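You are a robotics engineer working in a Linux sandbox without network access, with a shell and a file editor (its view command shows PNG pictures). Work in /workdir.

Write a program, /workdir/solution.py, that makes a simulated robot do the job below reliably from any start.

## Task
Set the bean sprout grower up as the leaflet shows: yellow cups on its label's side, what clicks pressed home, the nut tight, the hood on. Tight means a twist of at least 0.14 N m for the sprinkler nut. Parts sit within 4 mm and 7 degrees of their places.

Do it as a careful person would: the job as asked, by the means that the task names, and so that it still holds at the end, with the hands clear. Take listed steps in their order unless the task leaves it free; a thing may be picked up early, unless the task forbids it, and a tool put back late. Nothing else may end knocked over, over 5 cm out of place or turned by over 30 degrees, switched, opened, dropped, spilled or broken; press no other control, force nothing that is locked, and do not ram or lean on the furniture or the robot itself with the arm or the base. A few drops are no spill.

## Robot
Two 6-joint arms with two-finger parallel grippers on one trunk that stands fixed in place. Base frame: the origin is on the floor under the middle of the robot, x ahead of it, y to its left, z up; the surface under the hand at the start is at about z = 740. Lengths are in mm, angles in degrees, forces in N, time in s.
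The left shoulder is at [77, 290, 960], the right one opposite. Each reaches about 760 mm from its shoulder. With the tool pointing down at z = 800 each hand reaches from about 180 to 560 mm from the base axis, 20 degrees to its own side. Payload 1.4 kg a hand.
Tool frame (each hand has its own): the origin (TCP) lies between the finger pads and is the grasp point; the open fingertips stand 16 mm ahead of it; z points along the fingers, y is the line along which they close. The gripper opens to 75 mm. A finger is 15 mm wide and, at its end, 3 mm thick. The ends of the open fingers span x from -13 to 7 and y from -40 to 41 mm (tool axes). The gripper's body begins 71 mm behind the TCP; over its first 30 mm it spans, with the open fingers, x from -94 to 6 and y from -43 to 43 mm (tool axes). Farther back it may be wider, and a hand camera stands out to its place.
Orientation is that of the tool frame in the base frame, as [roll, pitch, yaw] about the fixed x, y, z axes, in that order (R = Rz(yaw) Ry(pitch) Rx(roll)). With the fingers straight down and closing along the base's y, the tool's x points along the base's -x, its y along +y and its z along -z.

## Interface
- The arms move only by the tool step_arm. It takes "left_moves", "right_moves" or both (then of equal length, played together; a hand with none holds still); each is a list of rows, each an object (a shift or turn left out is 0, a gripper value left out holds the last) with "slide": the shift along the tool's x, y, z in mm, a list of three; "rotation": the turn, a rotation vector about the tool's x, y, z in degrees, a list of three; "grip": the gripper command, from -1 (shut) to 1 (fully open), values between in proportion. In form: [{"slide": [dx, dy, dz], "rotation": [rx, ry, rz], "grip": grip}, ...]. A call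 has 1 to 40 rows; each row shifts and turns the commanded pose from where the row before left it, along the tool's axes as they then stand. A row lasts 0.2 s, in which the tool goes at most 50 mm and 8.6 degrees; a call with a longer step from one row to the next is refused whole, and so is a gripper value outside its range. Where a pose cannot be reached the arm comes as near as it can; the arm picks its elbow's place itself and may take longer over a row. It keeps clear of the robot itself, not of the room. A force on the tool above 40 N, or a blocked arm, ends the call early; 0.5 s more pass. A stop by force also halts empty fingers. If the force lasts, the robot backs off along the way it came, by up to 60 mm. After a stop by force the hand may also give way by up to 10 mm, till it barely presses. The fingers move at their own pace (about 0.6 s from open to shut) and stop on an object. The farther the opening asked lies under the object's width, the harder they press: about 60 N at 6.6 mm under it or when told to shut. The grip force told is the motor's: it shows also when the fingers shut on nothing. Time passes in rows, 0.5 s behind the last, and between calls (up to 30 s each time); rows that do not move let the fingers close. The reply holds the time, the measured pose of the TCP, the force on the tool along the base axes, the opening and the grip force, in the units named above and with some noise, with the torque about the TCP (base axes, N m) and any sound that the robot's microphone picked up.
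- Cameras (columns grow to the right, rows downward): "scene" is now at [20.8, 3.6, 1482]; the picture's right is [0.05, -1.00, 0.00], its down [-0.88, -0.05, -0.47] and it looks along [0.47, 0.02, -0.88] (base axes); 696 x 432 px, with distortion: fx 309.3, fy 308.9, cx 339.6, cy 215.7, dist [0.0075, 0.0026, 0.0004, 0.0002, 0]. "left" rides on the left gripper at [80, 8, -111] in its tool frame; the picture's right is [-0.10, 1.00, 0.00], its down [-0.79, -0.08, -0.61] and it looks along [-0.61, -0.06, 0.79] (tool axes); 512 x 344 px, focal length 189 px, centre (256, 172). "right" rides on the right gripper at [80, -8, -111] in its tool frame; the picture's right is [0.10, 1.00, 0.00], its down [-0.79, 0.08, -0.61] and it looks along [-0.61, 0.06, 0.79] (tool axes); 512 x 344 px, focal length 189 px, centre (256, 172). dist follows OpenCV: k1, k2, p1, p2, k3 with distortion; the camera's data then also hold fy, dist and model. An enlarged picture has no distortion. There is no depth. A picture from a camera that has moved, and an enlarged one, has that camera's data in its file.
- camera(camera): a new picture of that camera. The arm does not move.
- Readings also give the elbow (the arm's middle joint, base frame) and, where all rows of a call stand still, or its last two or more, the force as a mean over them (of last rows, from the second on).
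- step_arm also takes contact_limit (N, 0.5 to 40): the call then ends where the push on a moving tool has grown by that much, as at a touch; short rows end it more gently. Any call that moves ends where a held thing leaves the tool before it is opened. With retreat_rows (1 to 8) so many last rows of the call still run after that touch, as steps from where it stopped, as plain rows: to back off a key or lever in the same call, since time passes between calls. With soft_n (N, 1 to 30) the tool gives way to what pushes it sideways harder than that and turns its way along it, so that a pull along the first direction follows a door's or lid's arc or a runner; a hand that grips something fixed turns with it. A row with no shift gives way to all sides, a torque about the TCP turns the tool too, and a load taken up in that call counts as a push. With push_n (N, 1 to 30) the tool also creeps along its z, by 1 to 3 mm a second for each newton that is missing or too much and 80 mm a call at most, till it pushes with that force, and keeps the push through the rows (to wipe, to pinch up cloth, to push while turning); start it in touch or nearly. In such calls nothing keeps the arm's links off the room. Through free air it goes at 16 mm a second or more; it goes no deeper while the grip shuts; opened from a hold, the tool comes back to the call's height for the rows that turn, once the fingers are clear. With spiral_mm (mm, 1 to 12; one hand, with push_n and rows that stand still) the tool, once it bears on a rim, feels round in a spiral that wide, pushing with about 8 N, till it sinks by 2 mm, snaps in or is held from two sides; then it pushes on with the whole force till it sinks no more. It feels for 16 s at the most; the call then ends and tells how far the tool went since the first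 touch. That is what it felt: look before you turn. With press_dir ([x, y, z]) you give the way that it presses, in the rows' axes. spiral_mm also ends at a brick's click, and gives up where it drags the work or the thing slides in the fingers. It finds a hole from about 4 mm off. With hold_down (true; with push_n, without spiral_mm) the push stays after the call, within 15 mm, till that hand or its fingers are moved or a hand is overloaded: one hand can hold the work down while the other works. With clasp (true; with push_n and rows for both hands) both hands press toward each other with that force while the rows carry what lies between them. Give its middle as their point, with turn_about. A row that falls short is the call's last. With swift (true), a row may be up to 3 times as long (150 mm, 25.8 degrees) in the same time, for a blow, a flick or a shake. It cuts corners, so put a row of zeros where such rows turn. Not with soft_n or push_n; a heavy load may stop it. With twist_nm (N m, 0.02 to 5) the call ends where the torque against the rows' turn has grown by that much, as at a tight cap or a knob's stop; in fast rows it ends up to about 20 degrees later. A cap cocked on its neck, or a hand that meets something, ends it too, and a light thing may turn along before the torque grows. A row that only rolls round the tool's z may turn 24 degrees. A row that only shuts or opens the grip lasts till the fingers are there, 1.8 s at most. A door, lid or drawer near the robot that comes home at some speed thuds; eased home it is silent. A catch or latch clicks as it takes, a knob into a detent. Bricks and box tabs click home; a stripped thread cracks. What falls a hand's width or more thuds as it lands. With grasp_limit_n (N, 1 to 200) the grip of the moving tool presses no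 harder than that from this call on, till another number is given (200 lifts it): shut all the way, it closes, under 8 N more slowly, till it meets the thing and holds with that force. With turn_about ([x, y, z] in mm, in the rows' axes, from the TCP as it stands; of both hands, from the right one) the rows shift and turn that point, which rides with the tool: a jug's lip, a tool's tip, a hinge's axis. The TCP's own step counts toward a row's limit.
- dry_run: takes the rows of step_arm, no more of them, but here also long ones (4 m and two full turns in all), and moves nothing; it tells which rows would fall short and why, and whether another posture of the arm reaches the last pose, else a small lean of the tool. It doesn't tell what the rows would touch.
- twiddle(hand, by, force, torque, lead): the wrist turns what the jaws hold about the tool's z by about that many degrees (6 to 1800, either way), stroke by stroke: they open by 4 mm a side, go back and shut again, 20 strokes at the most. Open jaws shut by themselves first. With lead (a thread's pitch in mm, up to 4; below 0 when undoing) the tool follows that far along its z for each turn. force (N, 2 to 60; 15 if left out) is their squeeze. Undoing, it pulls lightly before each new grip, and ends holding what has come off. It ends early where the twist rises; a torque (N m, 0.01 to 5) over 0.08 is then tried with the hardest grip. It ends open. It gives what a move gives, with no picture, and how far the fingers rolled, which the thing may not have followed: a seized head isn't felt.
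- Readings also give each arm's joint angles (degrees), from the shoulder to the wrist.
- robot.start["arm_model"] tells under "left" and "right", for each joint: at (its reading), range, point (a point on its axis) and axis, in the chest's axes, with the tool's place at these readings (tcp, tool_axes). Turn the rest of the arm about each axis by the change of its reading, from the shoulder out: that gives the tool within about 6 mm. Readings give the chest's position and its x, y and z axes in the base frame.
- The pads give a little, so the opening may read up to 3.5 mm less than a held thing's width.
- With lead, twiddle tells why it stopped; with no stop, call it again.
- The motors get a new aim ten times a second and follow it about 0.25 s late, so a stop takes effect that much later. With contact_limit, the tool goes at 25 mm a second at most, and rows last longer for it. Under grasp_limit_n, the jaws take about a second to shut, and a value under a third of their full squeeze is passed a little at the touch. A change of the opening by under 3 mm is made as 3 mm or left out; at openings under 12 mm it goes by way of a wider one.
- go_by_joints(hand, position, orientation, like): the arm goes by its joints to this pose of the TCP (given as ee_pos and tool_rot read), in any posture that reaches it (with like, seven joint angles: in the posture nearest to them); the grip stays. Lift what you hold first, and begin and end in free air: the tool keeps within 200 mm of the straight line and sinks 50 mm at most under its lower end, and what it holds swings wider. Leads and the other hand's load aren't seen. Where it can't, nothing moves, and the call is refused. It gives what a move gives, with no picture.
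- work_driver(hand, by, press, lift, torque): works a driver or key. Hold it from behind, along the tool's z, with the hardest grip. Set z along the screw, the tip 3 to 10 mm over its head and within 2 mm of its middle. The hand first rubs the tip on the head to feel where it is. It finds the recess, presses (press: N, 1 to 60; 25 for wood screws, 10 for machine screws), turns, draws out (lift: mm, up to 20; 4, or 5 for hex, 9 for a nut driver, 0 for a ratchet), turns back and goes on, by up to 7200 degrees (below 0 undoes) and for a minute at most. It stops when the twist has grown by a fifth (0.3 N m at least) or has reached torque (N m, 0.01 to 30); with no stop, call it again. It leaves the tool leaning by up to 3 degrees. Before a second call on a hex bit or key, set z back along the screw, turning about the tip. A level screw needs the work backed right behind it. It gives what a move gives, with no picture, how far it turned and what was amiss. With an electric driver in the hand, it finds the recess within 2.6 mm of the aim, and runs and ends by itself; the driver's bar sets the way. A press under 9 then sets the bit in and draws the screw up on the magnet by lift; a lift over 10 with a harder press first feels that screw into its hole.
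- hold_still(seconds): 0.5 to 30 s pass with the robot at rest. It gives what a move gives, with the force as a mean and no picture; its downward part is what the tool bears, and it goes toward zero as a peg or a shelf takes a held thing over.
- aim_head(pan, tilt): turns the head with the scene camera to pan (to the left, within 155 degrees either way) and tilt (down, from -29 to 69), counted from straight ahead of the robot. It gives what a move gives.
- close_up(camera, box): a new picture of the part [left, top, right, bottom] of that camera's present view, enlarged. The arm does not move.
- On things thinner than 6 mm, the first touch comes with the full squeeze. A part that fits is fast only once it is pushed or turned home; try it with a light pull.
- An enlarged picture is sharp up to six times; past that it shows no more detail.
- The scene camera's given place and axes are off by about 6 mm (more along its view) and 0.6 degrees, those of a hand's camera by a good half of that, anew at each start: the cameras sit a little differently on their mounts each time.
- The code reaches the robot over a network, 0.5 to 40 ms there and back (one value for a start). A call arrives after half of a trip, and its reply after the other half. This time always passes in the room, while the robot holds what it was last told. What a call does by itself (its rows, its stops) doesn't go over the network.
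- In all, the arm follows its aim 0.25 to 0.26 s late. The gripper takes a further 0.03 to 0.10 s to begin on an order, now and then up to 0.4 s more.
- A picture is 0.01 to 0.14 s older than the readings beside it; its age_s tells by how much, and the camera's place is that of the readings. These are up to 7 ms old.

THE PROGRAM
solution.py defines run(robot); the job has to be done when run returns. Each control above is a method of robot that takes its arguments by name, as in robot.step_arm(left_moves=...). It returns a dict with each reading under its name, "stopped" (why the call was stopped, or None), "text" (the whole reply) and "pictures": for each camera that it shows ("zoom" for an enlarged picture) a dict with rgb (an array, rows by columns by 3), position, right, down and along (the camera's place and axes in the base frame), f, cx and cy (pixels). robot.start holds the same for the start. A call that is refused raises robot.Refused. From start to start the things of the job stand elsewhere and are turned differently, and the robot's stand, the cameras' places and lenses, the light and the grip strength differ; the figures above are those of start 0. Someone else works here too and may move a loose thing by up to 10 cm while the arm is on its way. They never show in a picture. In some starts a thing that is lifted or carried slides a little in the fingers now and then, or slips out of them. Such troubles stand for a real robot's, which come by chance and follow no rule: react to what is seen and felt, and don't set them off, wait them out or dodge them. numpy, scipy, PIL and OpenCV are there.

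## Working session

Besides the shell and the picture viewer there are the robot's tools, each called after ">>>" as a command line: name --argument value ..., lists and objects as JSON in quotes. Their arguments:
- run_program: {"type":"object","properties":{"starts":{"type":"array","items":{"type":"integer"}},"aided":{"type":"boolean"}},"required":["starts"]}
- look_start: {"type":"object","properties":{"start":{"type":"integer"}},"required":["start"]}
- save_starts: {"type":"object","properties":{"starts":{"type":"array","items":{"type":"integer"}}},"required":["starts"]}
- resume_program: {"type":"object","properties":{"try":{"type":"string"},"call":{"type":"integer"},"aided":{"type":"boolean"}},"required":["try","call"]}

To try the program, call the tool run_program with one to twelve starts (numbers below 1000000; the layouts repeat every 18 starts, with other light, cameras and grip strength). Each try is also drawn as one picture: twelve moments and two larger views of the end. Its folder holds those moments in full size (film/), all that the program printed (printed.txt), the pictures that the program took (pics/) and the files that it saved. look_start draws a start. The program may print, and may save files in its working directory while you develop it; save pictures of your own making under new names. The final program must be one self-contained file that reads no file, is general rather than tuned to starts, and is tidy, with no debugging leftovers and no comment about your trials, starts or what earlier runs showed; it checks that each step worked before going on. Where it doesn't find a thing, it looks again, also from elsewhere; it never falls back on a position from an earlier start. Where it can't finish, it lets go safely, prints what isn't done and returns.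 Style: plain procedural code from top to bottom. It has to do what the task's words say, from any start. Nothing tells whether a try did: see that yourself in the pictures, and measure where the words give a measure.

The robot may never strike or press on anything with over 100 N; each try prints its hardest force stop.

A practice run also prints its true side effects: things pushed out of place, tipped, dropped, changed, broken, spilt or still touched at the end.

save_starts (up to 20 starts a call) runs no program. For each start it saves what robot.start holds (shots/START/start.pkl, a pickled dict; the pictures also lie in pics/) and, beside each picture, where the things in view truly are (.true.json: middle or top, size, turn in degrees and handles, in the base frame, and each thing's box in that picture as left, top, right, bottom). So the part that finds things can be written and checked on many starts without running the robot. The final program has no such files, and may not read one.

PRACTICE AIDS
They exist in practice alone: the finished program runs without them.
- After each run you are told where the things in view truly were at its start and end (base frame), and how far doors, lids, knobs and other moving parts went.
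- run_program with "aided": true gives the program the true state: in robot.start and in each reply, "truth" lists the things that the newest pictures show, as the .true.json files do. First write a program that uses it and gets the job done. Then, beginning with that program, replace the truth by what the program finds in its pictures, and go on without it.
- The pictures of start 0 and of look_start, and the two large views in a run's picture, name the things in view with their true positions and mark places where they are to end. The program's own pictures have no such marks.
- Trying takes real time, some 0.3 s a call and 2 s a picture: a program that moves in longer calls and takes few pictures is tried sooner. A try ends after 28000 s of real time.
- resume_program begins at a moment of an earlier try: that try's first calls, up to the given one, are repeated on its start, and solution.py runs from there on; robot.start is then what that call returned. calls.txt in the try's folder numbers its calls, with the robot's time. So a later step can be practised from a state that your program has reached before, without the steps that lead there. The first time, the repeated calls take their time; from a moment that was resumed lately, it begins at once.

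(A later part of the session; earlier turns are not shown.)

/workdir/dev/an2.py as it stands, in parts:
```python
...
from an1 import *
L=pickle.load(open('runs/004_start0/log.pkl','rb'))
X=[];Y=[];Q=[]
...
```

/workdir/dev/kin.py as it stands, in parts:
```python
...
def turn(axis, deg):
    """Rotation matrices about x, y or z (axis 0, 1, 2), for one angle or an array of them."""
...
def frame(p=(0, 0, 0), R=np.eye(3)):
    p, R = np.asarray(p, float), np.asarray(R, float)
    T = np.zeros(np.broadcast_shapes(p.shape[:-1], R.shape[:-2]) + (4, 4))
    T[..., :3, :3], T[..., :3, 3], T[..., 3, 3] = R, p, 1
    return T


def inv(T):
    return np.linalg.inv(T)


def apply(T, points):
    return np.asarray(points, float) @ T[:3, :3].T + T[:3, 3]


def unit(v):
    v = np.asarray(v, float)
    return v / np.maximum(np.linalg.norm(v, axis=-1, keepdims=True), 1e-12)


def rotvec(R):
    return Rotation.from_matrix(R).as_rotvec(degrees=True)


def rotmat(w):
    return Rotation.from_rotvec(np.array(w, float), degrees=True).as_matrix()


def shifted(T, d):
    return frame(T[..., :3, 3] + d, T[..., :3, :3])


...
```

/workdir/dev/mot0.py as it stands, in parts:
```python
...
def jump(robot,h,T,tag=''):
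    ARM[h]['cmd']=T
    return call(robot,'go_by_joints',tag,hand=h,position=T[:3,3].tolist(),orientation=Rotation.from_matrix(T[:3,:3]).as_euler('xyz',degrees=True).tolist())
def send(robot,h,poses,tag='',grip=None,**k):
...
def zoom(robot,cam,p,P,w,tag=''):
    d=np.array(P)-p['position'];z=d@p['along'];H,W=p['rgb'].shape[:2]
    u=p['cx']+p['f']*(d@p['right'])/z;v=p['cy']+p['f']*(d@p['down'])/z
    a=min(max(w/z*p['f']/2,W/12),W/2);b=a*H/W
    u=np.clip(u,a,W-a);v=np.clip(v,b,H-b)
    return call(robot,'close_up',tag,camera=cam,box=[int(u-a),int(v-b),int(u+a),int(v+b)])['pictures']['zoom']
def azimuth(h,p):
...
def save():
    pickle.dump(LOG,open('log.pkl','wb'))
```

View /workdir/pics/a.png

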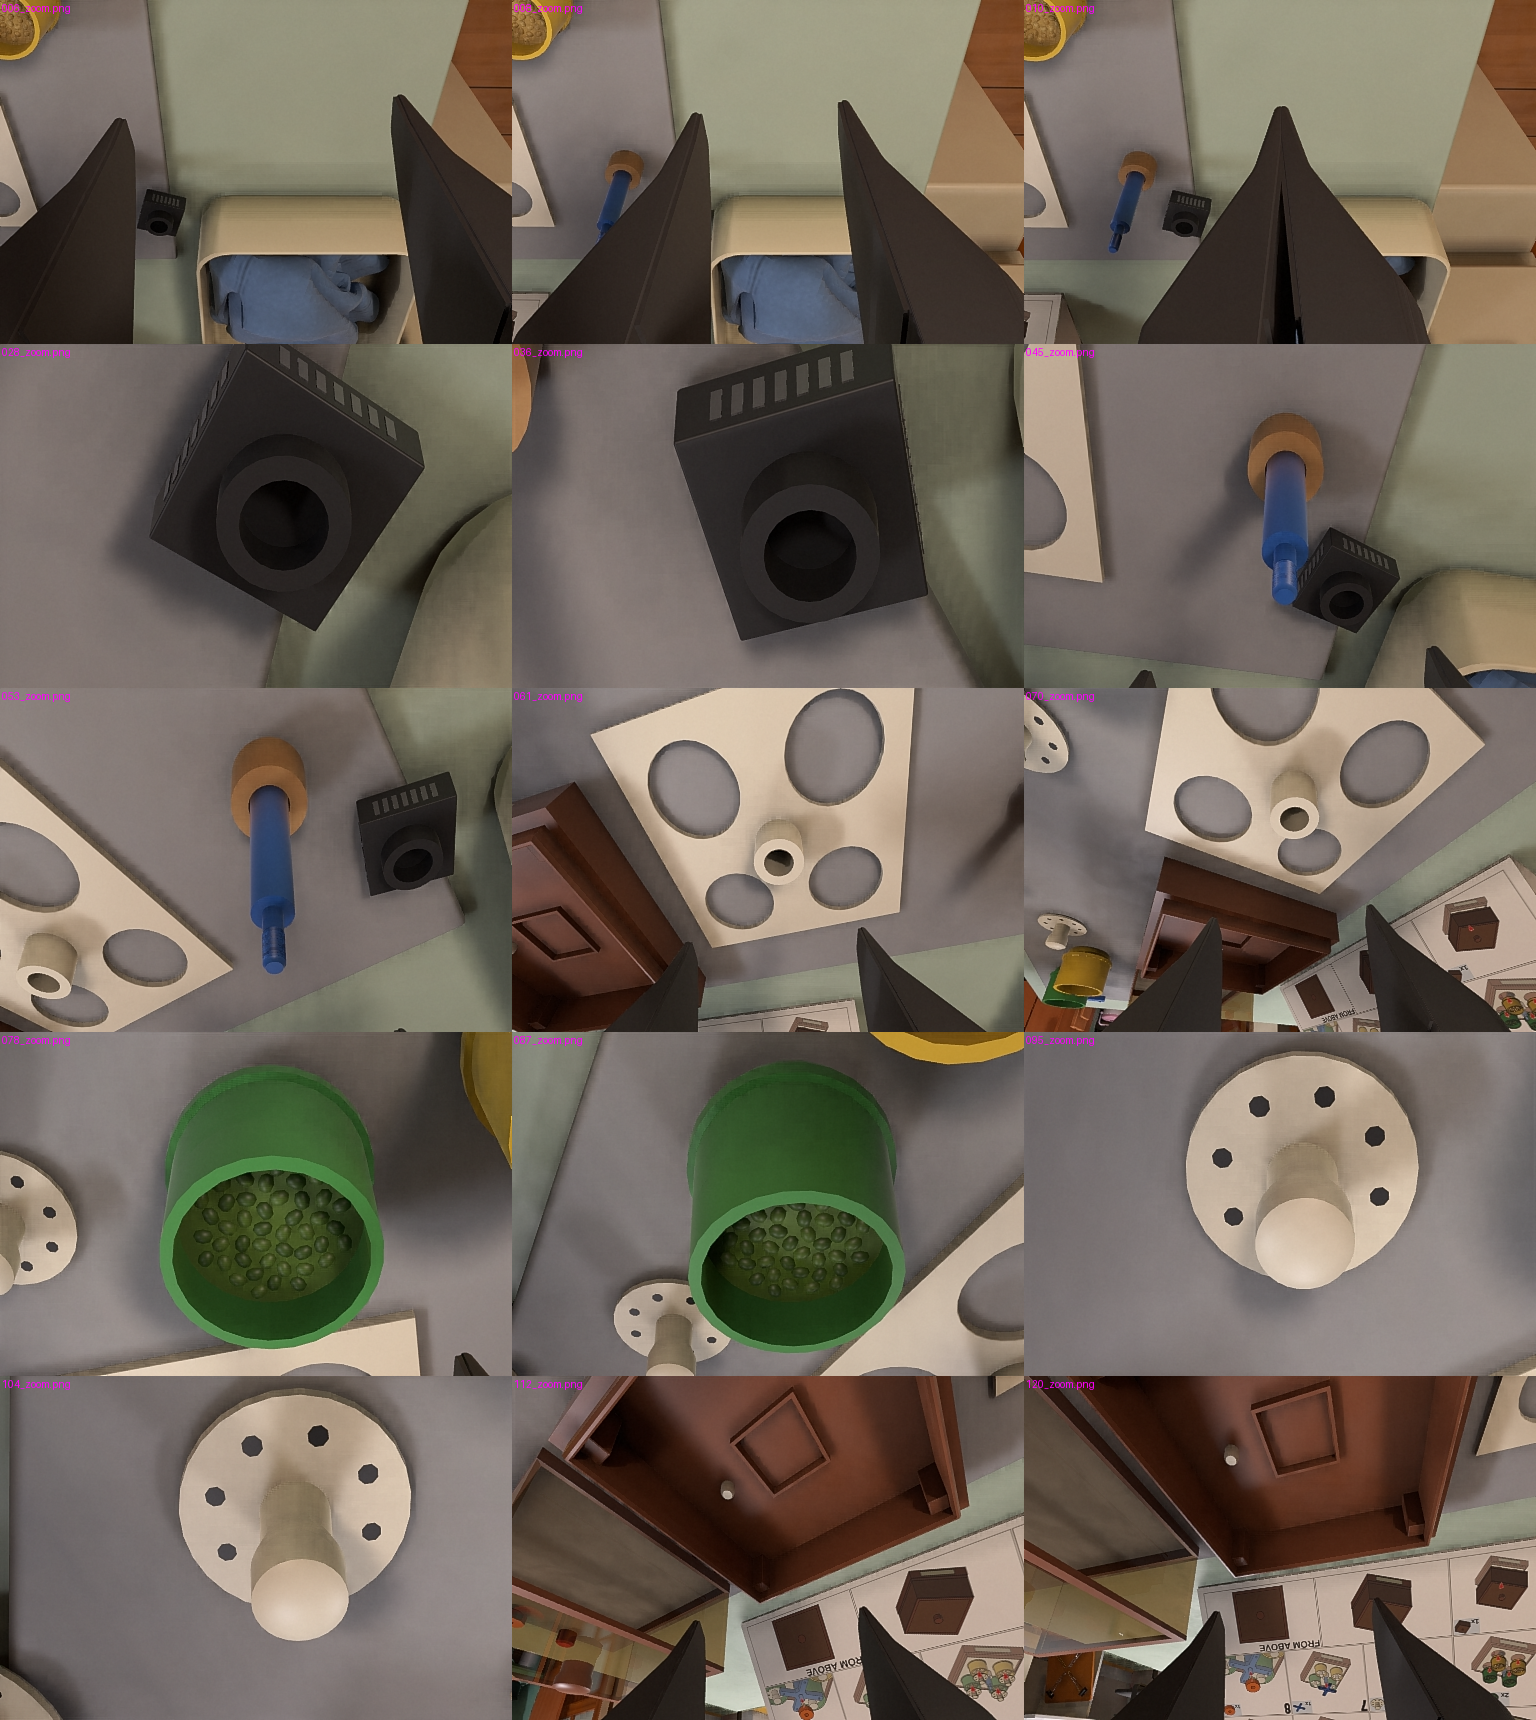

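View /workdir/pics/b.png

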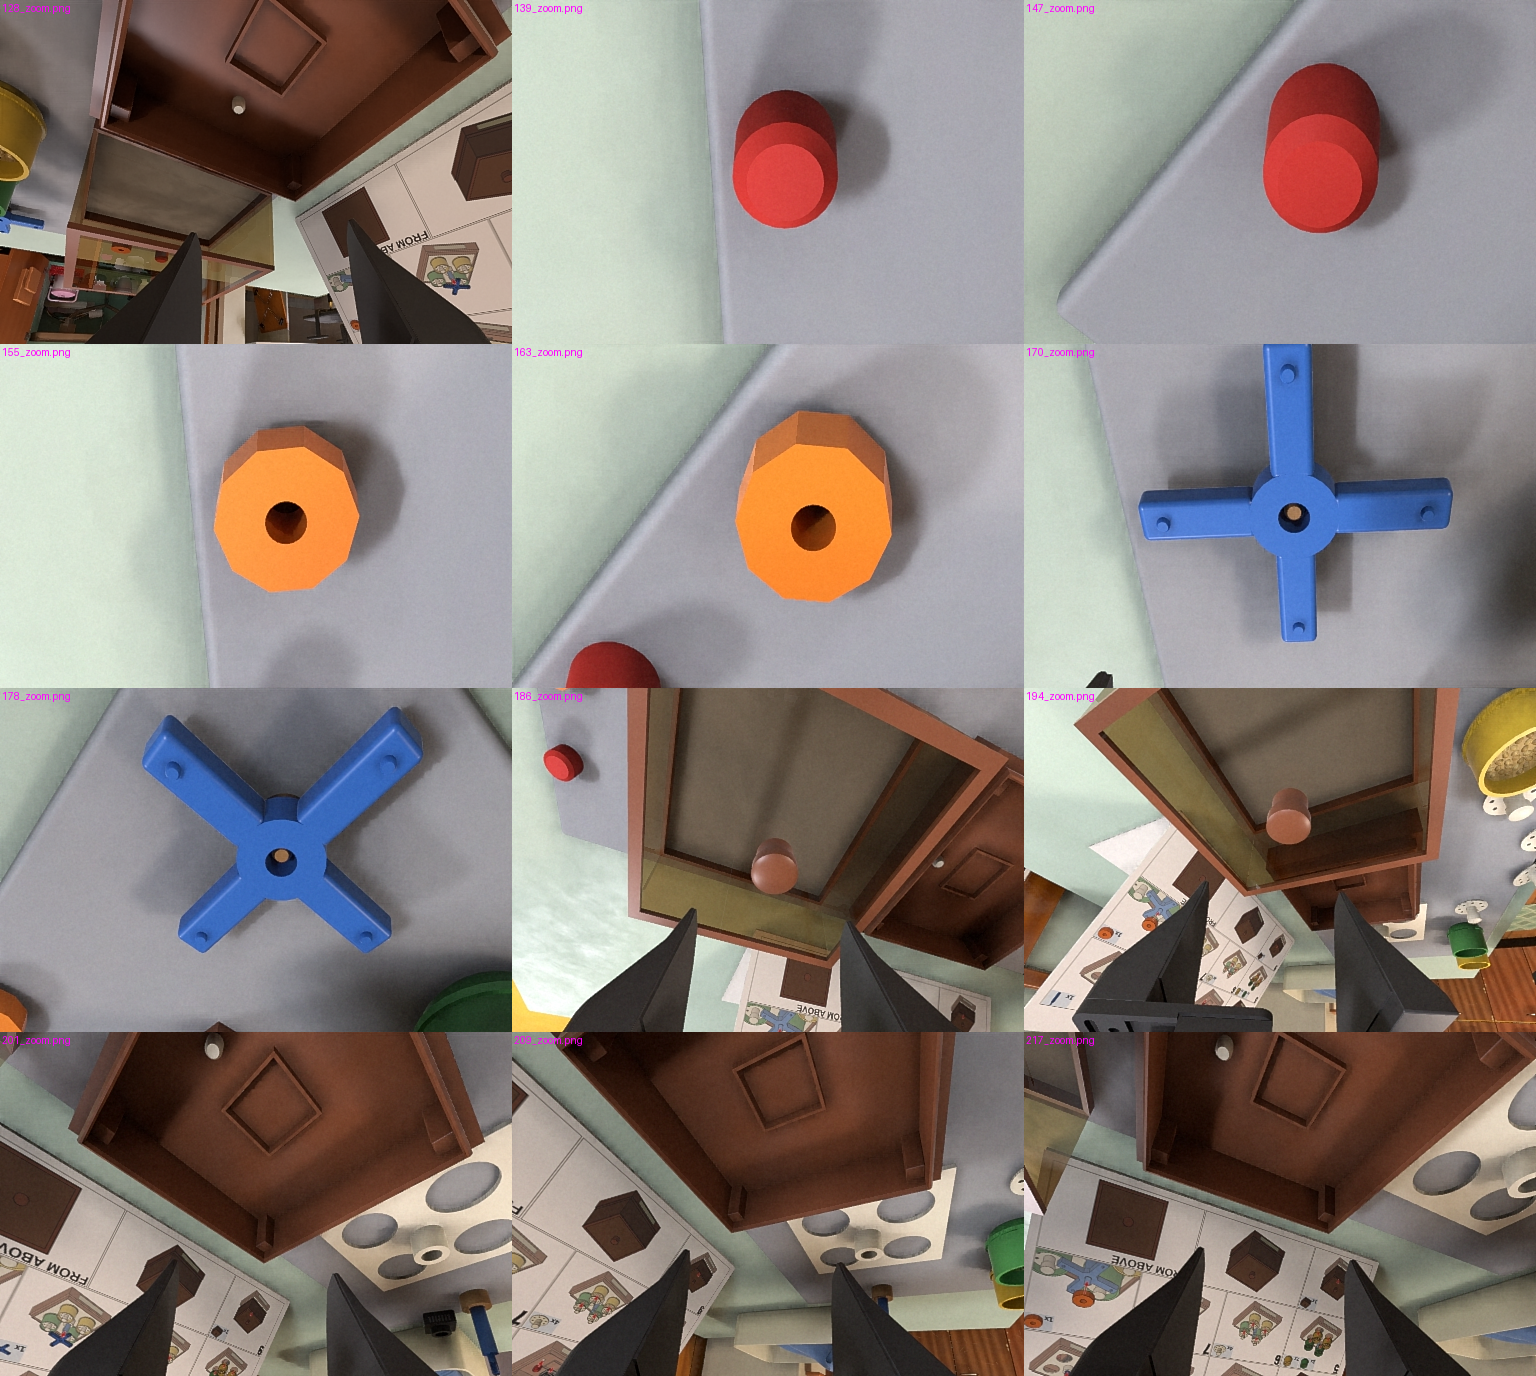

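```bash
cd /workdir; cat > dev/vis.py <<'EOF'
# ---------------------------------------------------------------- shapes and their edges

def loft(rings, smooth=False):
    """The skin over closed rings of points: its triangles, and its edges with the normals on both sides."""
    A = np.asarray(rings, float)
    B = np.roll(A, -1, 1)
    normal = unit(np.cross(B[1:] - A[:-1], A[1:] - B[:-1]))
    around = np.stack([A[1:-1], B[1:-1], normal[:-1], normal[1:]], 2).reshape(-1, 4, 3)
    along = np.stack([A[:-1], A[1:], np.roll(normal, 1, 1), normal], 2).reshape(-1, 4, 3)
    edges = np.concatenate([around, along])
    cosine = (edges[:, 2] * edges[:, 3]).sum(1)
    faces = np.concatenate([np.stack(t, 2).reshape(-1, 3, 3) for t in ((A[:-1], B[:-1], B[1:]), (A[:-1], B[1:], A[1:]))])
    faces = faces[np.linalg.norm(np.cross(faces[:, 1] - faces[:, 0], faces[:, 2] - faces[:, 0]), axis=1) > 1e-6]
    keep = cosine < 0.9999
    return dict(faces=faces, edges=edges[keep], sharp=(cosine[keep] < 0.87) & (not smooth))


def ring(r, z, sides=32, at=(0, 0), phase=0):
    a = np.radians(phase + np.arange(sides) * 360 / sides)
    return np.c_[at[0] + r * np.cos(a), at[1] + r * np.sin(a), np.full(sides, z)]


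def oblong(x, y, z, at=(0, 0), per_side=1):
    corners = np.array([[x, y, 0], [-x, y, 0], [-x, -y, 0], [x, -y, 0], [x, y, 0]]) + [at[0], at[1], z]
    return np.concatenate([np.linspace(a, b, per_side, endpoint=False) for a, b in zip(corners, corners[1:])])


def lathe(profile, smooth=False, **how):
    return loft([ring(r, z, **how) for r, z in profile], smooth)


def square(profile, at=(0, 0)):
    return loft([oblong(r, r, z, at) for r, z in profile])


def block(x, y, low, high, at=(0, 0)):
    return loft([oblong(0, 0, low, at), oblong(x, y, low, at), oblong(x, y, high, at), oblong(0, 0, high, at)])


def join(*shapes):
    return {key: np.concatenate([s[key] for s in shapes]) for key in ('faces', 'edges', 'sharp')}


def moved(shape, T):
    edges = shape['edges'] @ T[:3, :3].T
    edges[:, :2] += T[:3, 3]
    return dict(faces=apply(T, shape['faces']), edges=edges, sharp=shape['sharp'])


# ---------------------------------------------------------------- fitting shapes to pictures

def make_view(picture, pose=None):
    """A picture with its camera's pose (as told, unless a better one is given)."""
    rgb = picture['rgb']
    if pose is None:
        axes = np.array([picture[k] for k in ('right', 'down', 'along')]).T
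        pose = frame(picture['position'], Rotation.from_matrix(axes).as_matrix())
    tone = cv2.GaussianBlur(np.log(rgb.astype(np.float32) + 24), (0, 0), 0.8)
    return dict(rgb=rgb, tone=tone, pose=pose, f=picture['f'], size=np.array(rgb.shape[1::-1]),
                centre=np.array([picture['cx'], picture['cy']]) - 0.5)


def pixels(view, points):
    """Where points, given in the camera's frame, show."""
    return view['centre'] + view['f'] * points[..., :2] / np.maximum(points[..., 2:], 1.0)


def hidden(points, faces, slack=0.6):
    """Which points lie behind the triangles (all in the camera's frame)."""
    a, b, c = faces[:, 0], faces[:, 1], faces[:, 2]
    normal = np.cross(b - a, c - a)
    offset = (normal * a).sum(1)
    a, b, c, normal, offset = (v[offset < 0] for v in (a, b, c, normal, offset))
    inside = np.ones((len(points), len(a)), bool)
    for u, v in ((a, b), (b, c), (c, a)):
        inside &= points @ np.cross(u, v).T <= 0
    behind = (points @ normal.T - offset) / np.linalg.norm(normal, axis=1) < -0.05
    reach = 1 - slack / np.linalg.norm(points, axis=1, keepdims=True)
    return (inside & behind & (reach * (points @ normal.T) < offset)).any(1)


def edge_points(view, shape, T, blockers=None, count=400, margin=-3):
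    """Points on the edges that the camera sees, and the edges' directions, in the shape's frame."""
    C = inv(view['pose']) @ T
    edges = shape['edges']
    to_eye = inv(C)[:3, 3] - (edges[:, 0] + edges[:, 1]) / 2
    front = (edges[:, 2:] * to_eye[:, None]).sum(2) > 0
    index = np.flatnonzero((front[:, 0] != front[:, 1]) | (shape['sharp'] & front.any(1)))
    length = np.linalg.norm(edges[index, 1] - edges[index, 0], axis=1)
    ends = np.cumsum(length)
    at = (np.arange(4 * count) + 0.5) * ends[-1] / (4 * count)
    k = np.searchsorted(ends, at)
    index, share = index[k], 1 - (ends[k] - at) / length[k]
    step = edges[index, 1] - edges[index, 0]
    points = edges[index, 0] + share[:, None] * step
    seen = apply(C, points)
    uv = pixels(view, seen)
    keep = np.flatnonzero((seen[:, 2] > 15) & (uv > -margin).all(1) & (uv < view['size'] + margin).all(1))
    keep = keep[::max(1, round(len(keep) / (1.5 * count)))]
    faces = apply(C, shape['faces'])
    if blockers is not None:
        faces = np.concatenate([faces, apply(inv(view['pose']), blockers)])
    keep = keep[~hidden(seen[keep], faces)]
    view['dbg'] = index[keep], share[keep]
    return points[keep], unit(step[keep])


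def edge_normals(view, seen, directions):
    uv = pixels(view, seen)
    tangent = unit(pixels(view, seen + 0.1 * directions) - uv)
    return uv, np.c_[-tangent[:, 1], tangent[:, 0]]


def find_edges(view, uv, normal, span):
    """For each point, the offset (pixels) of the likeliest edge along its normal, and that edge's weight."""
    steps = np.arange(-span - 2, span + 3)
    tangent = np.c_[normal[:, 1], -normal[:, 0]]
    profile = 0
    for side in (-2, 0, 2):
        at = (uv + side * tangent)[:, None] + steps[:, None] * normal[:, None]
        profile = profile + cv2.remap(view['tone'], at.astype(np.float32), None, cv2.INTER_LINEAR,
                                      borderMode=cv2.BORDER_REPLICATE) / 3
    slope = np.linalg.norm(profile[:, 2:] - profile[:, :-2], axis=2)
    before, here, after = slope[:, :-2], slope[:, 1:-1], slope[:, 2:]
    offset = steps[2:-2] + np.clip(0.5 * (after - before) / np.maximum(2 * here - before - after, 1e-6), -0.5, 0.5)
    weight = np.where((here >= before) & (here >= after), here ** 2 / (here ** 2 + 0.07 ** 2), 0)
    best = (weight * np.exp(-(offset / span) ** 2)).argmax(1)[:, None]
    return np.take_along_axis(offset, best, 1)[:, 0], np.take_along_axis(weight, best, 1)[:, 0]


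def refine(views, shape, T, doubt, blockers=None, spans=(10, 7, 5, 3, 2, 2), prior=None, count=400):
    """Pull the pose T onto the edges in the views. doubt: its spread along and about its own axes.

    Gives the pose, the share of the edges that were found, and the pose's information matrix."""
    prior = T if prior is None else prior
    stiff = np.diag(1 / np.asarray(doubt, float) ** 2)
    for n, span in enumerate(spans):
        if n % 2 == 0:
            samples = [edge_points(v, shape, T, blockers, count) for v in views]
        rows, offsets, weights = [], [], []
        for view, (points, directions) in zip(views, samples):
            if len(points) < 5:
                continue
            C = inv(view['pose']) @ T
            seen = apply(C, points)
            uv, normal = edge_normals(view, seen, directions @ C[:3, :3].T)
            offset, weight = find_edges(view, uv, normal, span)
            pull = view['f'] / seen[:, 2:] * np.c_[normal, -(normal * seen[:, :2]).sum(1) / seen[:, 2]] @ C[:3, :3]
            rows.append(np.c_[pull, np.radians(np.cross(points, pull))])
            offsets.append(offset)
            weights.append(weight)
        if not rows:
            return T, 0.0, stiff
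        J, offset, weight = np.concatenate(rows), np.concatenate(offsets), np.concatenate(weights)
        D = inv(T) @ prior
        back = np.r_[D[:3, 3], rotvec(D[:3, :3])]
        step = np.zeros(6)
        for width in (0.7 * span, 0.4 * span, 0.3 * span):
            w = 0.3 * weight / (1 + ((offset - J @ step) / width) ** 2) ** 2
            info = J.T @ (w[:, None] * J)
            step = np.linalg.solve(info + stiff, J.T @ (w * offset) + stiff @ back)
        T = T @ frame(step[:3], rotmat(step[3:]))
    return T, float(np.mean(weight * np.exp(-((offset - J @ step) / 1.2) ** 2))), info


def edge_maps(view, blur):
    """Per direction, how near each pixel is to an edge of that direction."""
    if ('maps', blur) not in view:
        gx, gy = (cv2.Sobel(view['tone'], cv2.CV_32F, d, 1 - d) / 4 for d in (1, 0))
        xx, yy, xy = (gx * gx).sum(2), (gy * gy).sum(2), (gx * gy).sum(2)
        power = xx + yy
        angle = np.arctan2(2 * xy, xx - yy)
        strength = power / (power + 0.09 ** 2) * np.hypot(2 * xy, xx - yy) / (power + 1e-9)
        maps = []
        for k in range(12):
            m = (strength * np.maximum(np.cos(angle - k * np.pi / 6), 0) ** 4).astype(np.float32)
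            m = cv2.dilate(m, np.ones((blur, blur), np.uint8))
            m = cv2.GaussianBlur(m, (0, 0), 0.5 * blur) - 0.7 * cv2.blur(m, (8 * blur + 1, 8 * blur + 1))
            maps.append(np.pad(m, 1, constant_values=0.1))
        view['maps', blur] = np.array(maps)
    return view['maps', blur]


def slide(view, shape, T, reach, blur=4, blockers=None, count=120):
    """Slide the shape across the line of sight, by up to reach mm, to where its edges fit best."""
    C = inv(view['pose']) @ T
    scale = view['f'] / max(C[2, 3], 40.0)
    radius = min(reach * scale, 260)
    points, directions = edge_points(view, shape, T, blockers, count, margin=0.3 * radius)
    if len(points) < 5:
        return T, 0.0
    seen = apply(C, points)
    uv, normal = edge_normals(view, seen, directions @ C[:3, :3].T)
    kind = np.round(np.arctan2(normal[:, 1], normal[:, 0]) * 12 / np.pi).astype(int) % 12
    line = np.arange(-(radius // blur), radius // blur + 1) * blur
    shifts = np.stack(np.meshgrid(line, line), -1).reshape(-1, 2)
    shifts = shifts[np.linalg.norm(shifts, axis=1) <= radius]
    depth = np.median(seen[:, 2])
    at = np.clip(uv + shifts[:, None] * (depth / seen[:, 2:]) + 1.5, 0, view['size'] + 1).astype(int)
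    score = edge_maps(view, blur)[kind, at[..., 1], at[..., 0]].mean(1)
    best = score.argmax()
    return shifted(T, view['pose'][:3, :2] @ shifts[best] * depth / view['f']), float(score[best])


def locate(view, shape, guesses, reach, doubt, blockers=None, keep=3, blur=4):
    """The best fit that starts from any of the guesses."""
    found = sorted((slide(view, shape, T, reach, blur, blockers) for T in guesses), key=lambda r: -r[1])
    fits = [refine([view], shape, T, doubt, blockers, (2 * blur, 2 * blur, 6, 4, 3, 3, 2, 2), count=250)
            for T, _ in found[:keep]]
    return max(fits, key=lambda r: r[1])

EOF
cat > dev/tools.py <<'EOF'
import json,glob,pickle,os,sys
from PIL import Image, ImageDraw
np.set_printoptions(precision=2,suppress=True,linewidth=200)
def loadpic(path):
    d=json.load(open(path[:-4]+'.json')); d['rgb']=np.array(Image.open(path).convert('RGB')); return d
def loadlog(run):
    L=pickle.load(open(run+'/log.pkl','rb'))
    files=sorted(f for f in glob.glob(run+'/pics/*.png') if not os.path.basename(f).startswith('000'))
    files.sort(key=lambda f:int(os.path.basename(f).split('_')[0]))
    ent=[e for e in L if e['name'] in('camera','close_up')]
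    assert len(ent)==len(files),(len(ent),len(files))
    for e,f in zip(ent,files): e['file']=f
    return L,ent
def overlay(view,items,scale=2,gamma=1.0,blockers=None):
    rgb=(255*(view['rgb']/255.)**gamma).astype(np.uint8)
    im=cv2.resize(rgb,None,fx=scale,fy=scale,interpolation=cv2.INTER_CUBIC)
    for shape,T in items:
        p,_=edge_points(view,shape,T,blockers,300)
        for u in (pixels(view,apply(inv(view['pose'])@T,p))+0.5)*scale-0.5:
            cv2.circle(im,tuple(np.round(u*16).astype(int)),10,(0,255,255),-1,cv2.LINE_AA,4)
    return im
def sheet(ims,out,cols=2,labels=None):
    W=max(i.shape[1] for i in ims);H=max(i.shape[0] for i in ims)
    m=Image.new('RGB',(W*cols,H*((len(ims)+cols-1)//cols)))
    for k,i in enumerate(ims):
        i=Image.fromarray(i)
        if labels: ImageDraw.Draw(i).text((2,2),str(labels[k]),fill=(255,0,255))
        m.paste(i,((k%cols)*W,(k//cols)*H))
    m.save(out)
def ray_z(view,uv,z,T=np.eye(4)):
    C=inv(T)@view['pose']; d=C[:3,:3]@np.r_[(np.array(uv)-view['centre'])/view['f'],1]
    return C[:3,3]+d*(z-C[2,3])/d[2]
def fit_dims(build,par,free,views,Ts,doubt,rounds=(6,5,4,3,3,2,2),blockers=None):
    par=dict(par)
    for span in rounds:
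        S=build(**par);rows=[];off=[];wt=[]
        dS=[build(**{**par,k:par[k]+0.01}) for k in free]
        for i,v in enumerate(views):
            p,d=edge_points(v,S,Ts[i],blockers[i] if blockers else None,700);ix,sh=v['dbg']
            C=inv(v['pose'])@Ts[i];seen=apply(C,p);uv,n=edge_normals(v,seen,d@C[:3,:3].T)
            o,w=find_edges(v,uv,n,span)
            pull=v['f']/seen[:,2:]*np.c_[n,-(n*seen[:,:2]).sum(1)/seen[:,2]]@C[:3,:3]
            J=np.zeros((len(p),len(free)+6*len(views)))
            for k,s in enumerate(dS):
                e=s['edges'][ix];J[:,k]=((e[:,0]+sh[:,None]*(e[:,1]-e[:,0])-p)/0.01*pull).sum(1)
            J[:,len(free)+6*i:len(free)+6*i+6]=np.c_[pull,np.radians(np.cross(p,pull))]
            rows.append(J);off.append(o);wt.append(w)
        J=np.concatenate(rows);o=np.concatenate(off);w0=np.concatenate(wt)
        P=np.diag(1/np.r_[np.full(len(free),1.5),np.tile(doubt,len(views))]**2);x=np.zeros(J.shape[1])
        for width in (.7*span,.4*span,.3*span):
            w=0.3*w0/(1+((o-J@x)/width)**2)**2;H=J.T@(w[:,None]*J)+P;x=np.linalg.solve(H,J.T@(w*o))
        for k,n in enumerate(free): par[n]+=x[k]
        for i in range(len(views)):
            s=x[len(free)+6*i:][:6];Ts[i]=Ts[i]@frame(s[:3],rotmat(s[3:]))
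    sd=np.sqrt(np.diag(np.linalg.inv(H)))
    print(' '.join('%s=%.2f(%.2f)'%(n,par[n],sd[k]) for k,n in enumerate(free)),'score %.2f'%np.mean(w0*np.exp(-((o-J@x)/1.2)**2)))
    return par,Ts
EOF
cat > dev/c1.py <<'EOF'
for f in ('kin','vis','tools'): exec(open(f'dev/{f}.py').read())
v=make_view(loadpic('runs/003_start0/pics/006_zoom.png'))
im=cv2.resize((255*(v['rgb']/255.)**0.6).astype(np.uint8)[30:434,100:600],None,fx=2.5,fy=2.5,interpolation=cv2.INTER_CUBIC)
sheet([im],'pics/a.png',1)
EOF
python3 dev/c1.py
```

```text
(no output)
```

View /workdir/pics/a.png

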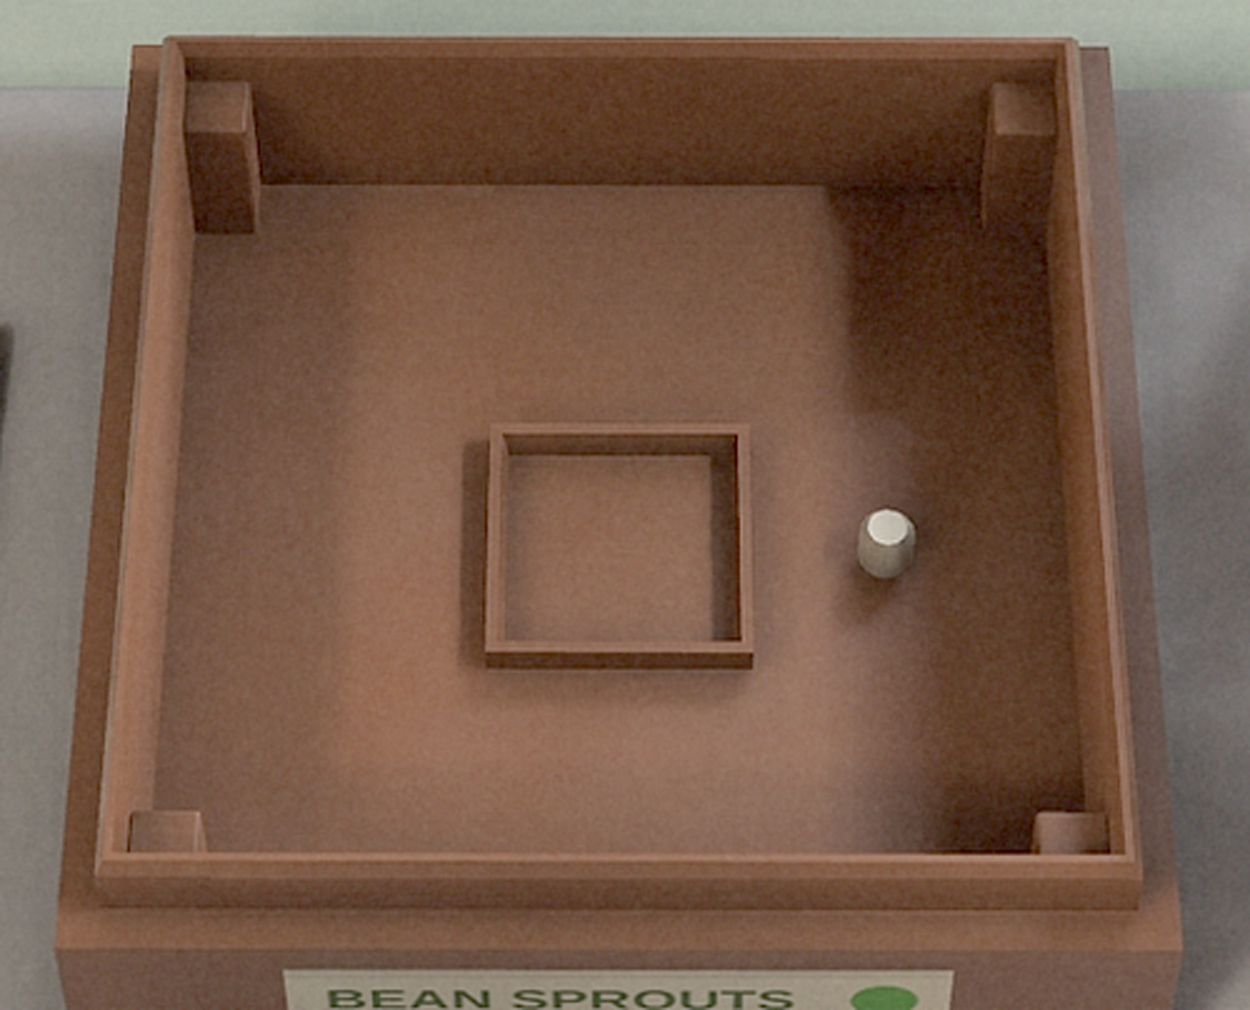

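```bash
cd /workdir; cat > dev/c1.py <<'EOF'
for f in ('kin','vis','tools'): exec(open(f'dev/{f}.py').read())
v=make_view(loadpic('runs/003_start0/pics/006_zoom.png'))
def px(x,y): return ((x+.5)/2.5-.5+100,(y+.5)/2.5-.5+30)
T=frame([480,0,749])
for name,x,y,zs in [('sh FL',133,45,(38,)),('sh FR',1108,47,(38,)),('sh NL',56,948,(38,)),('sh NR',1182,950,(38,)),('lip NL base',98,907,(38,)),('lip NR base',1139,909,(38,)),('lip NL top',96,876,(48,)),('lip NR',1141,878,(48,)),('in NL',117,853,(50,)),('in NR',1124,855,(50,)),('in FL',180,43,(50,)),('in FR',1065,44,(50,)),
  ('post top',188,131,(38,)),('post top',246,133,(38,)),('post top',248,83,(38,)),('post foot',258,233,(8,14)),('floor',260,184,(8,14)),('seat FL',490,424,(14,20)),('seat NR',753,652,(14,20)),('seat NL',485,652,(14,20)),('seat NR foot',752,669,(8,14)),('seat in',503,435,(14,20)),('seat in',741,642,(14,20)),('spig top',887,527,(20,26)),('spig foot',885,577,(8,14))]:
    print(name,[ray_z(v,px(x,y),z,T) for z in zs])
EOF
python3 dev/c1.py
```

```text
sh FL [array([85.15, 93.56, 38.  ])]
sh FR [array([ 84.95, -91.61,  38.  ])]
sh NL [array([-99.9 ,  93.52,  38.  ])]
sh NR [array([-99.98, -91.64,  38.  ])]
lip NL base [array([-92.57,  87.15,  38.  ])]
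lip NR base [array([-92.68, -85.08,  38.  ])]
lip NL top [array([-92.02,  86.66,  48.  ])]
lip NR [array([-92.13, -84.59,  48.  ])]
in NL [array([-88.91,  83.27,  50.  ])]
in NR [array([-89.03, -81.85,  50.  ])]
in FL [array([76.67, 83.24, 50.  ])]
in FR [array([ 76.68, -82.07,  50.  ])]
post top [array([65.11, 81.89, 38.  ])]
post top [array([64.66, 71.01, 38.  ])]
post top [array([76.25, 71.25, 38.  ])]
post foot [array([62.66, 70.45,  8.  ]), array([58.54, 69.88, 14.  ])]
floor [array([74.09, 70.65,  8.  ]), array([69.89, 70.08, 14.  ])]
seat FL [array([16.1 , 24.92, 14.  ]), array([12.33, 24.72, 20.  ])]
seat NR [array([-31.27, -22.78,  14.  ]), array([-34.65, -22.59,  20.  ])]
seat NL [array([-31.34,  24.88,  14.  ]), array([-34.72,  24.68,  20.  ])]
seat NR foot [array([-31.32, -22.73,   8.  ]), array([-34.67, -22.54,  14.  ])]
seat in [array([13.74, 22.48, 14.  ]), array([ 9.99, 22.3 , 20.  ])]
seat in [array([-29.26, -20.67,  14.  ]), array([-32.66, -20.5 ,  20.  ])]
spig top [array([ -9.24, -47.12,  20.  ]), array([-12.83, -46.73,  26.  ])]
spig foot [array([-12.5 , -47.16,   8.  ]), array([-16.  , -46.78,  14.  ])]
```

```bash
cd /workdir; cat > dev/shapes0.py <<'EOF'
def tank(sh=38,lo=85.5,lt=48,lc=84.3,li=82,top=50,fl=8,pz=41,pi=70,so=23.7,si=21.5,sz=14,sy=-48,sr=5,s1=15,s2=17,sr2=3.5,sx=0):
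    return join(square([(0,0),(92,0),(92,sh),(lo,sh),(lo,lt),(lc,top),(li,top),(li,fl),(0,fl)]),
        square([(so+1,fl),(so,fl),(so,sz),(si,sz),(si,fl),(si-1,fl)]),
        lathe([(0,fl),(sr,fl),(sr,s1),(sr2,s2),(0,s2)],at=(sx,sy),sides=20),
        *[block((li-pi)/2,(li-pi)/2,fl,pz,(a*(li+pi)/2,b*(li+pi)/2)) for a in(1,-1) for b in(1,-1)])
def deck(h=79.5,t=4,c=41,r=26,bo=15,bi=9,top=30):
    q=[loft([oblong(h/2,h/2,0,(a*h/2,b*h/2),8),ring(r,0,32,(a*c,b*c),45),ring(r,t,32,(a*c,b*c),45),oblong(h/2,h/2,t,(a*h/2,b*h/2),8)]) for a in(1,-1) for b in(1,-1)]
    return join(square([(h-1,0),(h,0),(h,t),(h-1,t)]),lathe([(bo+1,t),(bo,t),(bo,top),(bi,top),(bi,0)]),*q)
def pump(h=20,t=20,bo=13,bi=8.5,top=30,d=18):
    return join(square([(0,0),(h,0),(h,t),(bo*.7,t)]),lathe([(bo+1,t),(bo,t),(bo,top),(bi,top),(bi,d),(0,d)]))
def cap(r=11,z=17.5,r2=8.5,top=20):
    return lathe([(0,0),(r,0),(r,z),(r2,top),(0,top)])
def nut(r=15,ri=4.3,top=15,lo=0):
    return join(lathe([(3,lo),(r,lo),(r,top),(3,top)],sides=10),loft([ring(ri+1,top+.01),ring(ri,top+.01),ring(ri,top-1)]))
def cup(r=27,ri=24,top=55,fr=29,f0=5,f1=8,rb=25):
    return lathe([(0,0),(rb,0),(rb,f0),(fr,f0),(fr,f1),(r,f1),(r,top),(ri,top),(ri,10),(0,10)],sides=48)
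def weight(r=23,t=3,rs=7,z1=14,rk=9,z2=20,z3=28,rt=5,top=30.6):
    return join(lathe([(0,0),(r,0),(r,t),(0,t)],sides=48),lathe([(0,t),(rs,t),(rs,z1),(rk,z2),(rk,z3),(rt,top),(0,top+.4)],smooth=True))
def riser(r=8,z=84,rs=4,top=107,ho=15,hi=9.5,hz=20):
    return join(lathe([(0,0),(r,0),(r,z),(rs,z),(rs,top-1),(rs-1,top),(0,top)]),lathe([(0,0),(ho,0),(ho,hz),(hi,hz),(hi,0)]))
def cross(l=45,w=5,z0=0,z1=8,r=12,ri=4.5,top=8.5):
    return join(lathe([(ri,4),(ri,0),(r,0),(r,top),(ri,top),(ri,4)]),*[moved(block((l-r+1)/2,w,z0,z1,((l+r-1)/2,0)),frame(R=turn(2,a))) for a in(0,90,180,270)])
def hood(h=90.5,i=83,z0=100,z1=104,b=6,bi=86,rs=9,k1=112,rk=12,k2=118,k3=126,rt=7,top=128.6):
    return join(square([(i+1,z0),(h,z0),(h,z1),(i,z1),(i,z0),(i+1,z0)]),square([(bi+1,0),(h,0),(h,b),(bi,b),(bi,0),(bi+1,0)]),lathe([(0,z1),(rs,z1),(rs,k1),(rk,k2),(rk,k3),(rt,top),(0,top+.4)],smooth=True))
import inspect
def defaults(f): return {k:float(p.default) for k,p in inspect.signature(f).parameters.items()}
EOF
cat > dev/c2.py <<'EOF'
for f in ('kin','vis','tools','shapes0'): exec(open(f'dev/{f}.py').read())
import time
L,ent=loadlog('runs/005_start0')
Z=lambda n:'runs/003_start0/pics/%03d_zoom.png'%n
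jobs={'tank':(tank,'tank',[480,0,749],0,[6],None),'deck':(deck,'cup deck',[451,197,749],0,[7],'t c r bo bi'),'pump':(pump,'water pump',[505,402,749],162,[9],'t bo bi'),
'cap':(cap,'drain cap',[515,-393,749],0,[10,8],'z r2 top'),'nut':(nut,'sprinkler nut',[450,-389,749],2,[10],'ri lo'),'cup':(cup,'mung bean cup',[305,240,749],0,[],'r ri f0 f1'),
'weight':(weight,'bean weight',[305,155,749],0,[12],'t rs z1 rk z2 z3 rt'),'riser':(riser,'riser pipe',[450,362,749],0,[9],'z rs ho hi hz'),'cross':(cross,'sprinkler cross',[305,-355,757],0,[11],'w z0 z1 r ri top'),'hood':(hood,'smoked hood',[480,-222,749],0,[8],None)}
ims=[];lab=[]
for name in sys.argv[1:]:
    f,tag,p,yaw,zs,free=jobs[name];par=defaults(f);S=f(**par)
    free=free.split() if free else [k for k in par if k not in('top','h')]
    views=[make_view(loadpic(Z(n))) for n in zs]+[make_view(loadpic(e['file'])) for e in ent if e['tag']==tag and e['name']=='close_up']
    Ts=[]
    for i,v in enumerate(views):
        t=time.time();sc=i<len(zs)
        G=[frame(p,turn(2,yaw+a)@rotmat([b,c,0])) for a in ((0,) if sc else (-4,-2,0,2,4) if name!='nut' else range(0,36,4)) for b,c in ([(0,0)] if sc else [(0,0),(3,0),(-3,0),(0,3),(0,-3)])]
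        if sc and name=='nut': G=[frame(p,turn(2,a)) for a in range(0,36,4)]
        T,s,_=locate(v,S,G,25,[8,8,8,.5,.5,2] if sc else [8,8,8,3,3,3]);Ts.append(T)
        print(name,i,'%.2f'%s,T[:3,3]-p,rotvec(T[:3,:3]@turn(2,-yaw)),'%.1fs'%(time.time()-t))
    par,Ts=fit_dims(f,par,free,views,Ts,[3,3,3,1,1,1])
    for v,T in zip(views[:4],Ts): ims.append(overlay(v,[(f(**par),T)],512/v['size'][0],0.7));lab.append(name)
sheet(ims,'pics/a.png',3,lab)
EOF
python3 dev/c2.py tank deck pump hood
```

```text
tank 0 0.46 [-6.58  1.42 -2.19] [-0.3  -0.13 -0.2 ] 0.1s
tank 1 0.56 [2.7  8.87 1.66] [ 0.52  0.96 -5.59] 0.1s
tank 2 0.61 [ 0.56 13.15  2.8 ] [ 1.92  0.65 -5.21] 0.1s
tank 3 0.56 [ 9.36  8.39 -0.33] [ 1.13 -1.13 -5.01] 0.1s
tank 4 0.58 [-7.38  6.06 -0.83] [ 1.17  2.26 -3.4 ] 0.1s
tank 5 0.54 [-7.49  4.57 -1.55] [ 0.78  1.37 -4.16] 0.1s
tank 6 0.54 [-3.63  8.63 -1.1 ] [ 2.93  1.21 -3.03] 0.1s
sh=38.35(0.32) lo=85.10(0.12) lt=47.61(0.91) lc=84.64(0.11) li=82.04(0.09) fl=5.74(0.22) pz=39.67(0.27) pi=69.70(0.13) so=23.65(0.07) si=21.44(0.08) sz=13.12(0.21) sy=-48.33(0.24) sr=4.84(0.25) s1=13.20(1.05) s2=15.71(0.69) sr2=3.62(0.25) sx=0.47(0.34) score 0.62
deck 0 0.59 [-9.19  2.25  5.76] [ 0.19 -0.09 -0.31] 0.1s
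deck 1 0.62 [-1.54  7.12  4.17] [ 1.07  1.04 -5.88] 0.2s
deck 2 0.61 [6.61 5.21 2.75] [ 0.61 -0.82 -5.73] 0.1s
t=0.02(0.10) c=40.00(0.04) r=26.22(0.04) bo=14.98(0.11) bi=8.38(0.35) score 0.90
pump 0 0.52 [-5.99  5.53  0.85] [-0.05  0.07  0.18] 0.1s
pump 1 0.54 [-4.67  5.45 -1.5 ] [ 2.18  0.46 -5.16] 0.3s
pump 2 0.73 [2.24 7.94 1.69] [ 1.84  0.05 -5.15] 0.3s
t=19.74(0.08) bo=13.16(0.03) bi=8.69(0.03) score 0.67
hood 0 0.50 [-6.61 -0.19  2.4 ] [0.53 0.23 0.12] 0.1s
hood 1 0.54 [-5.09  3.19 -1.27] [-0.75  0.49 -4.28] 0.1s
hood 2 0.62 [-10.81   5.42  -2.02] [ 1.33  2.12 -3.3 ] 0.1s
i=81.84(0.06) z0=97.85(0.35) z1=102.72(0.34) b=0.33(0.26) bi=85.73(0.14) rs=11.97(0.20) k1=112.65(1.25) rk=14.04(0.23) k2=119.06(1.32) k3=124.50(0.61) rt=7.00(1.50) score 0.80
```

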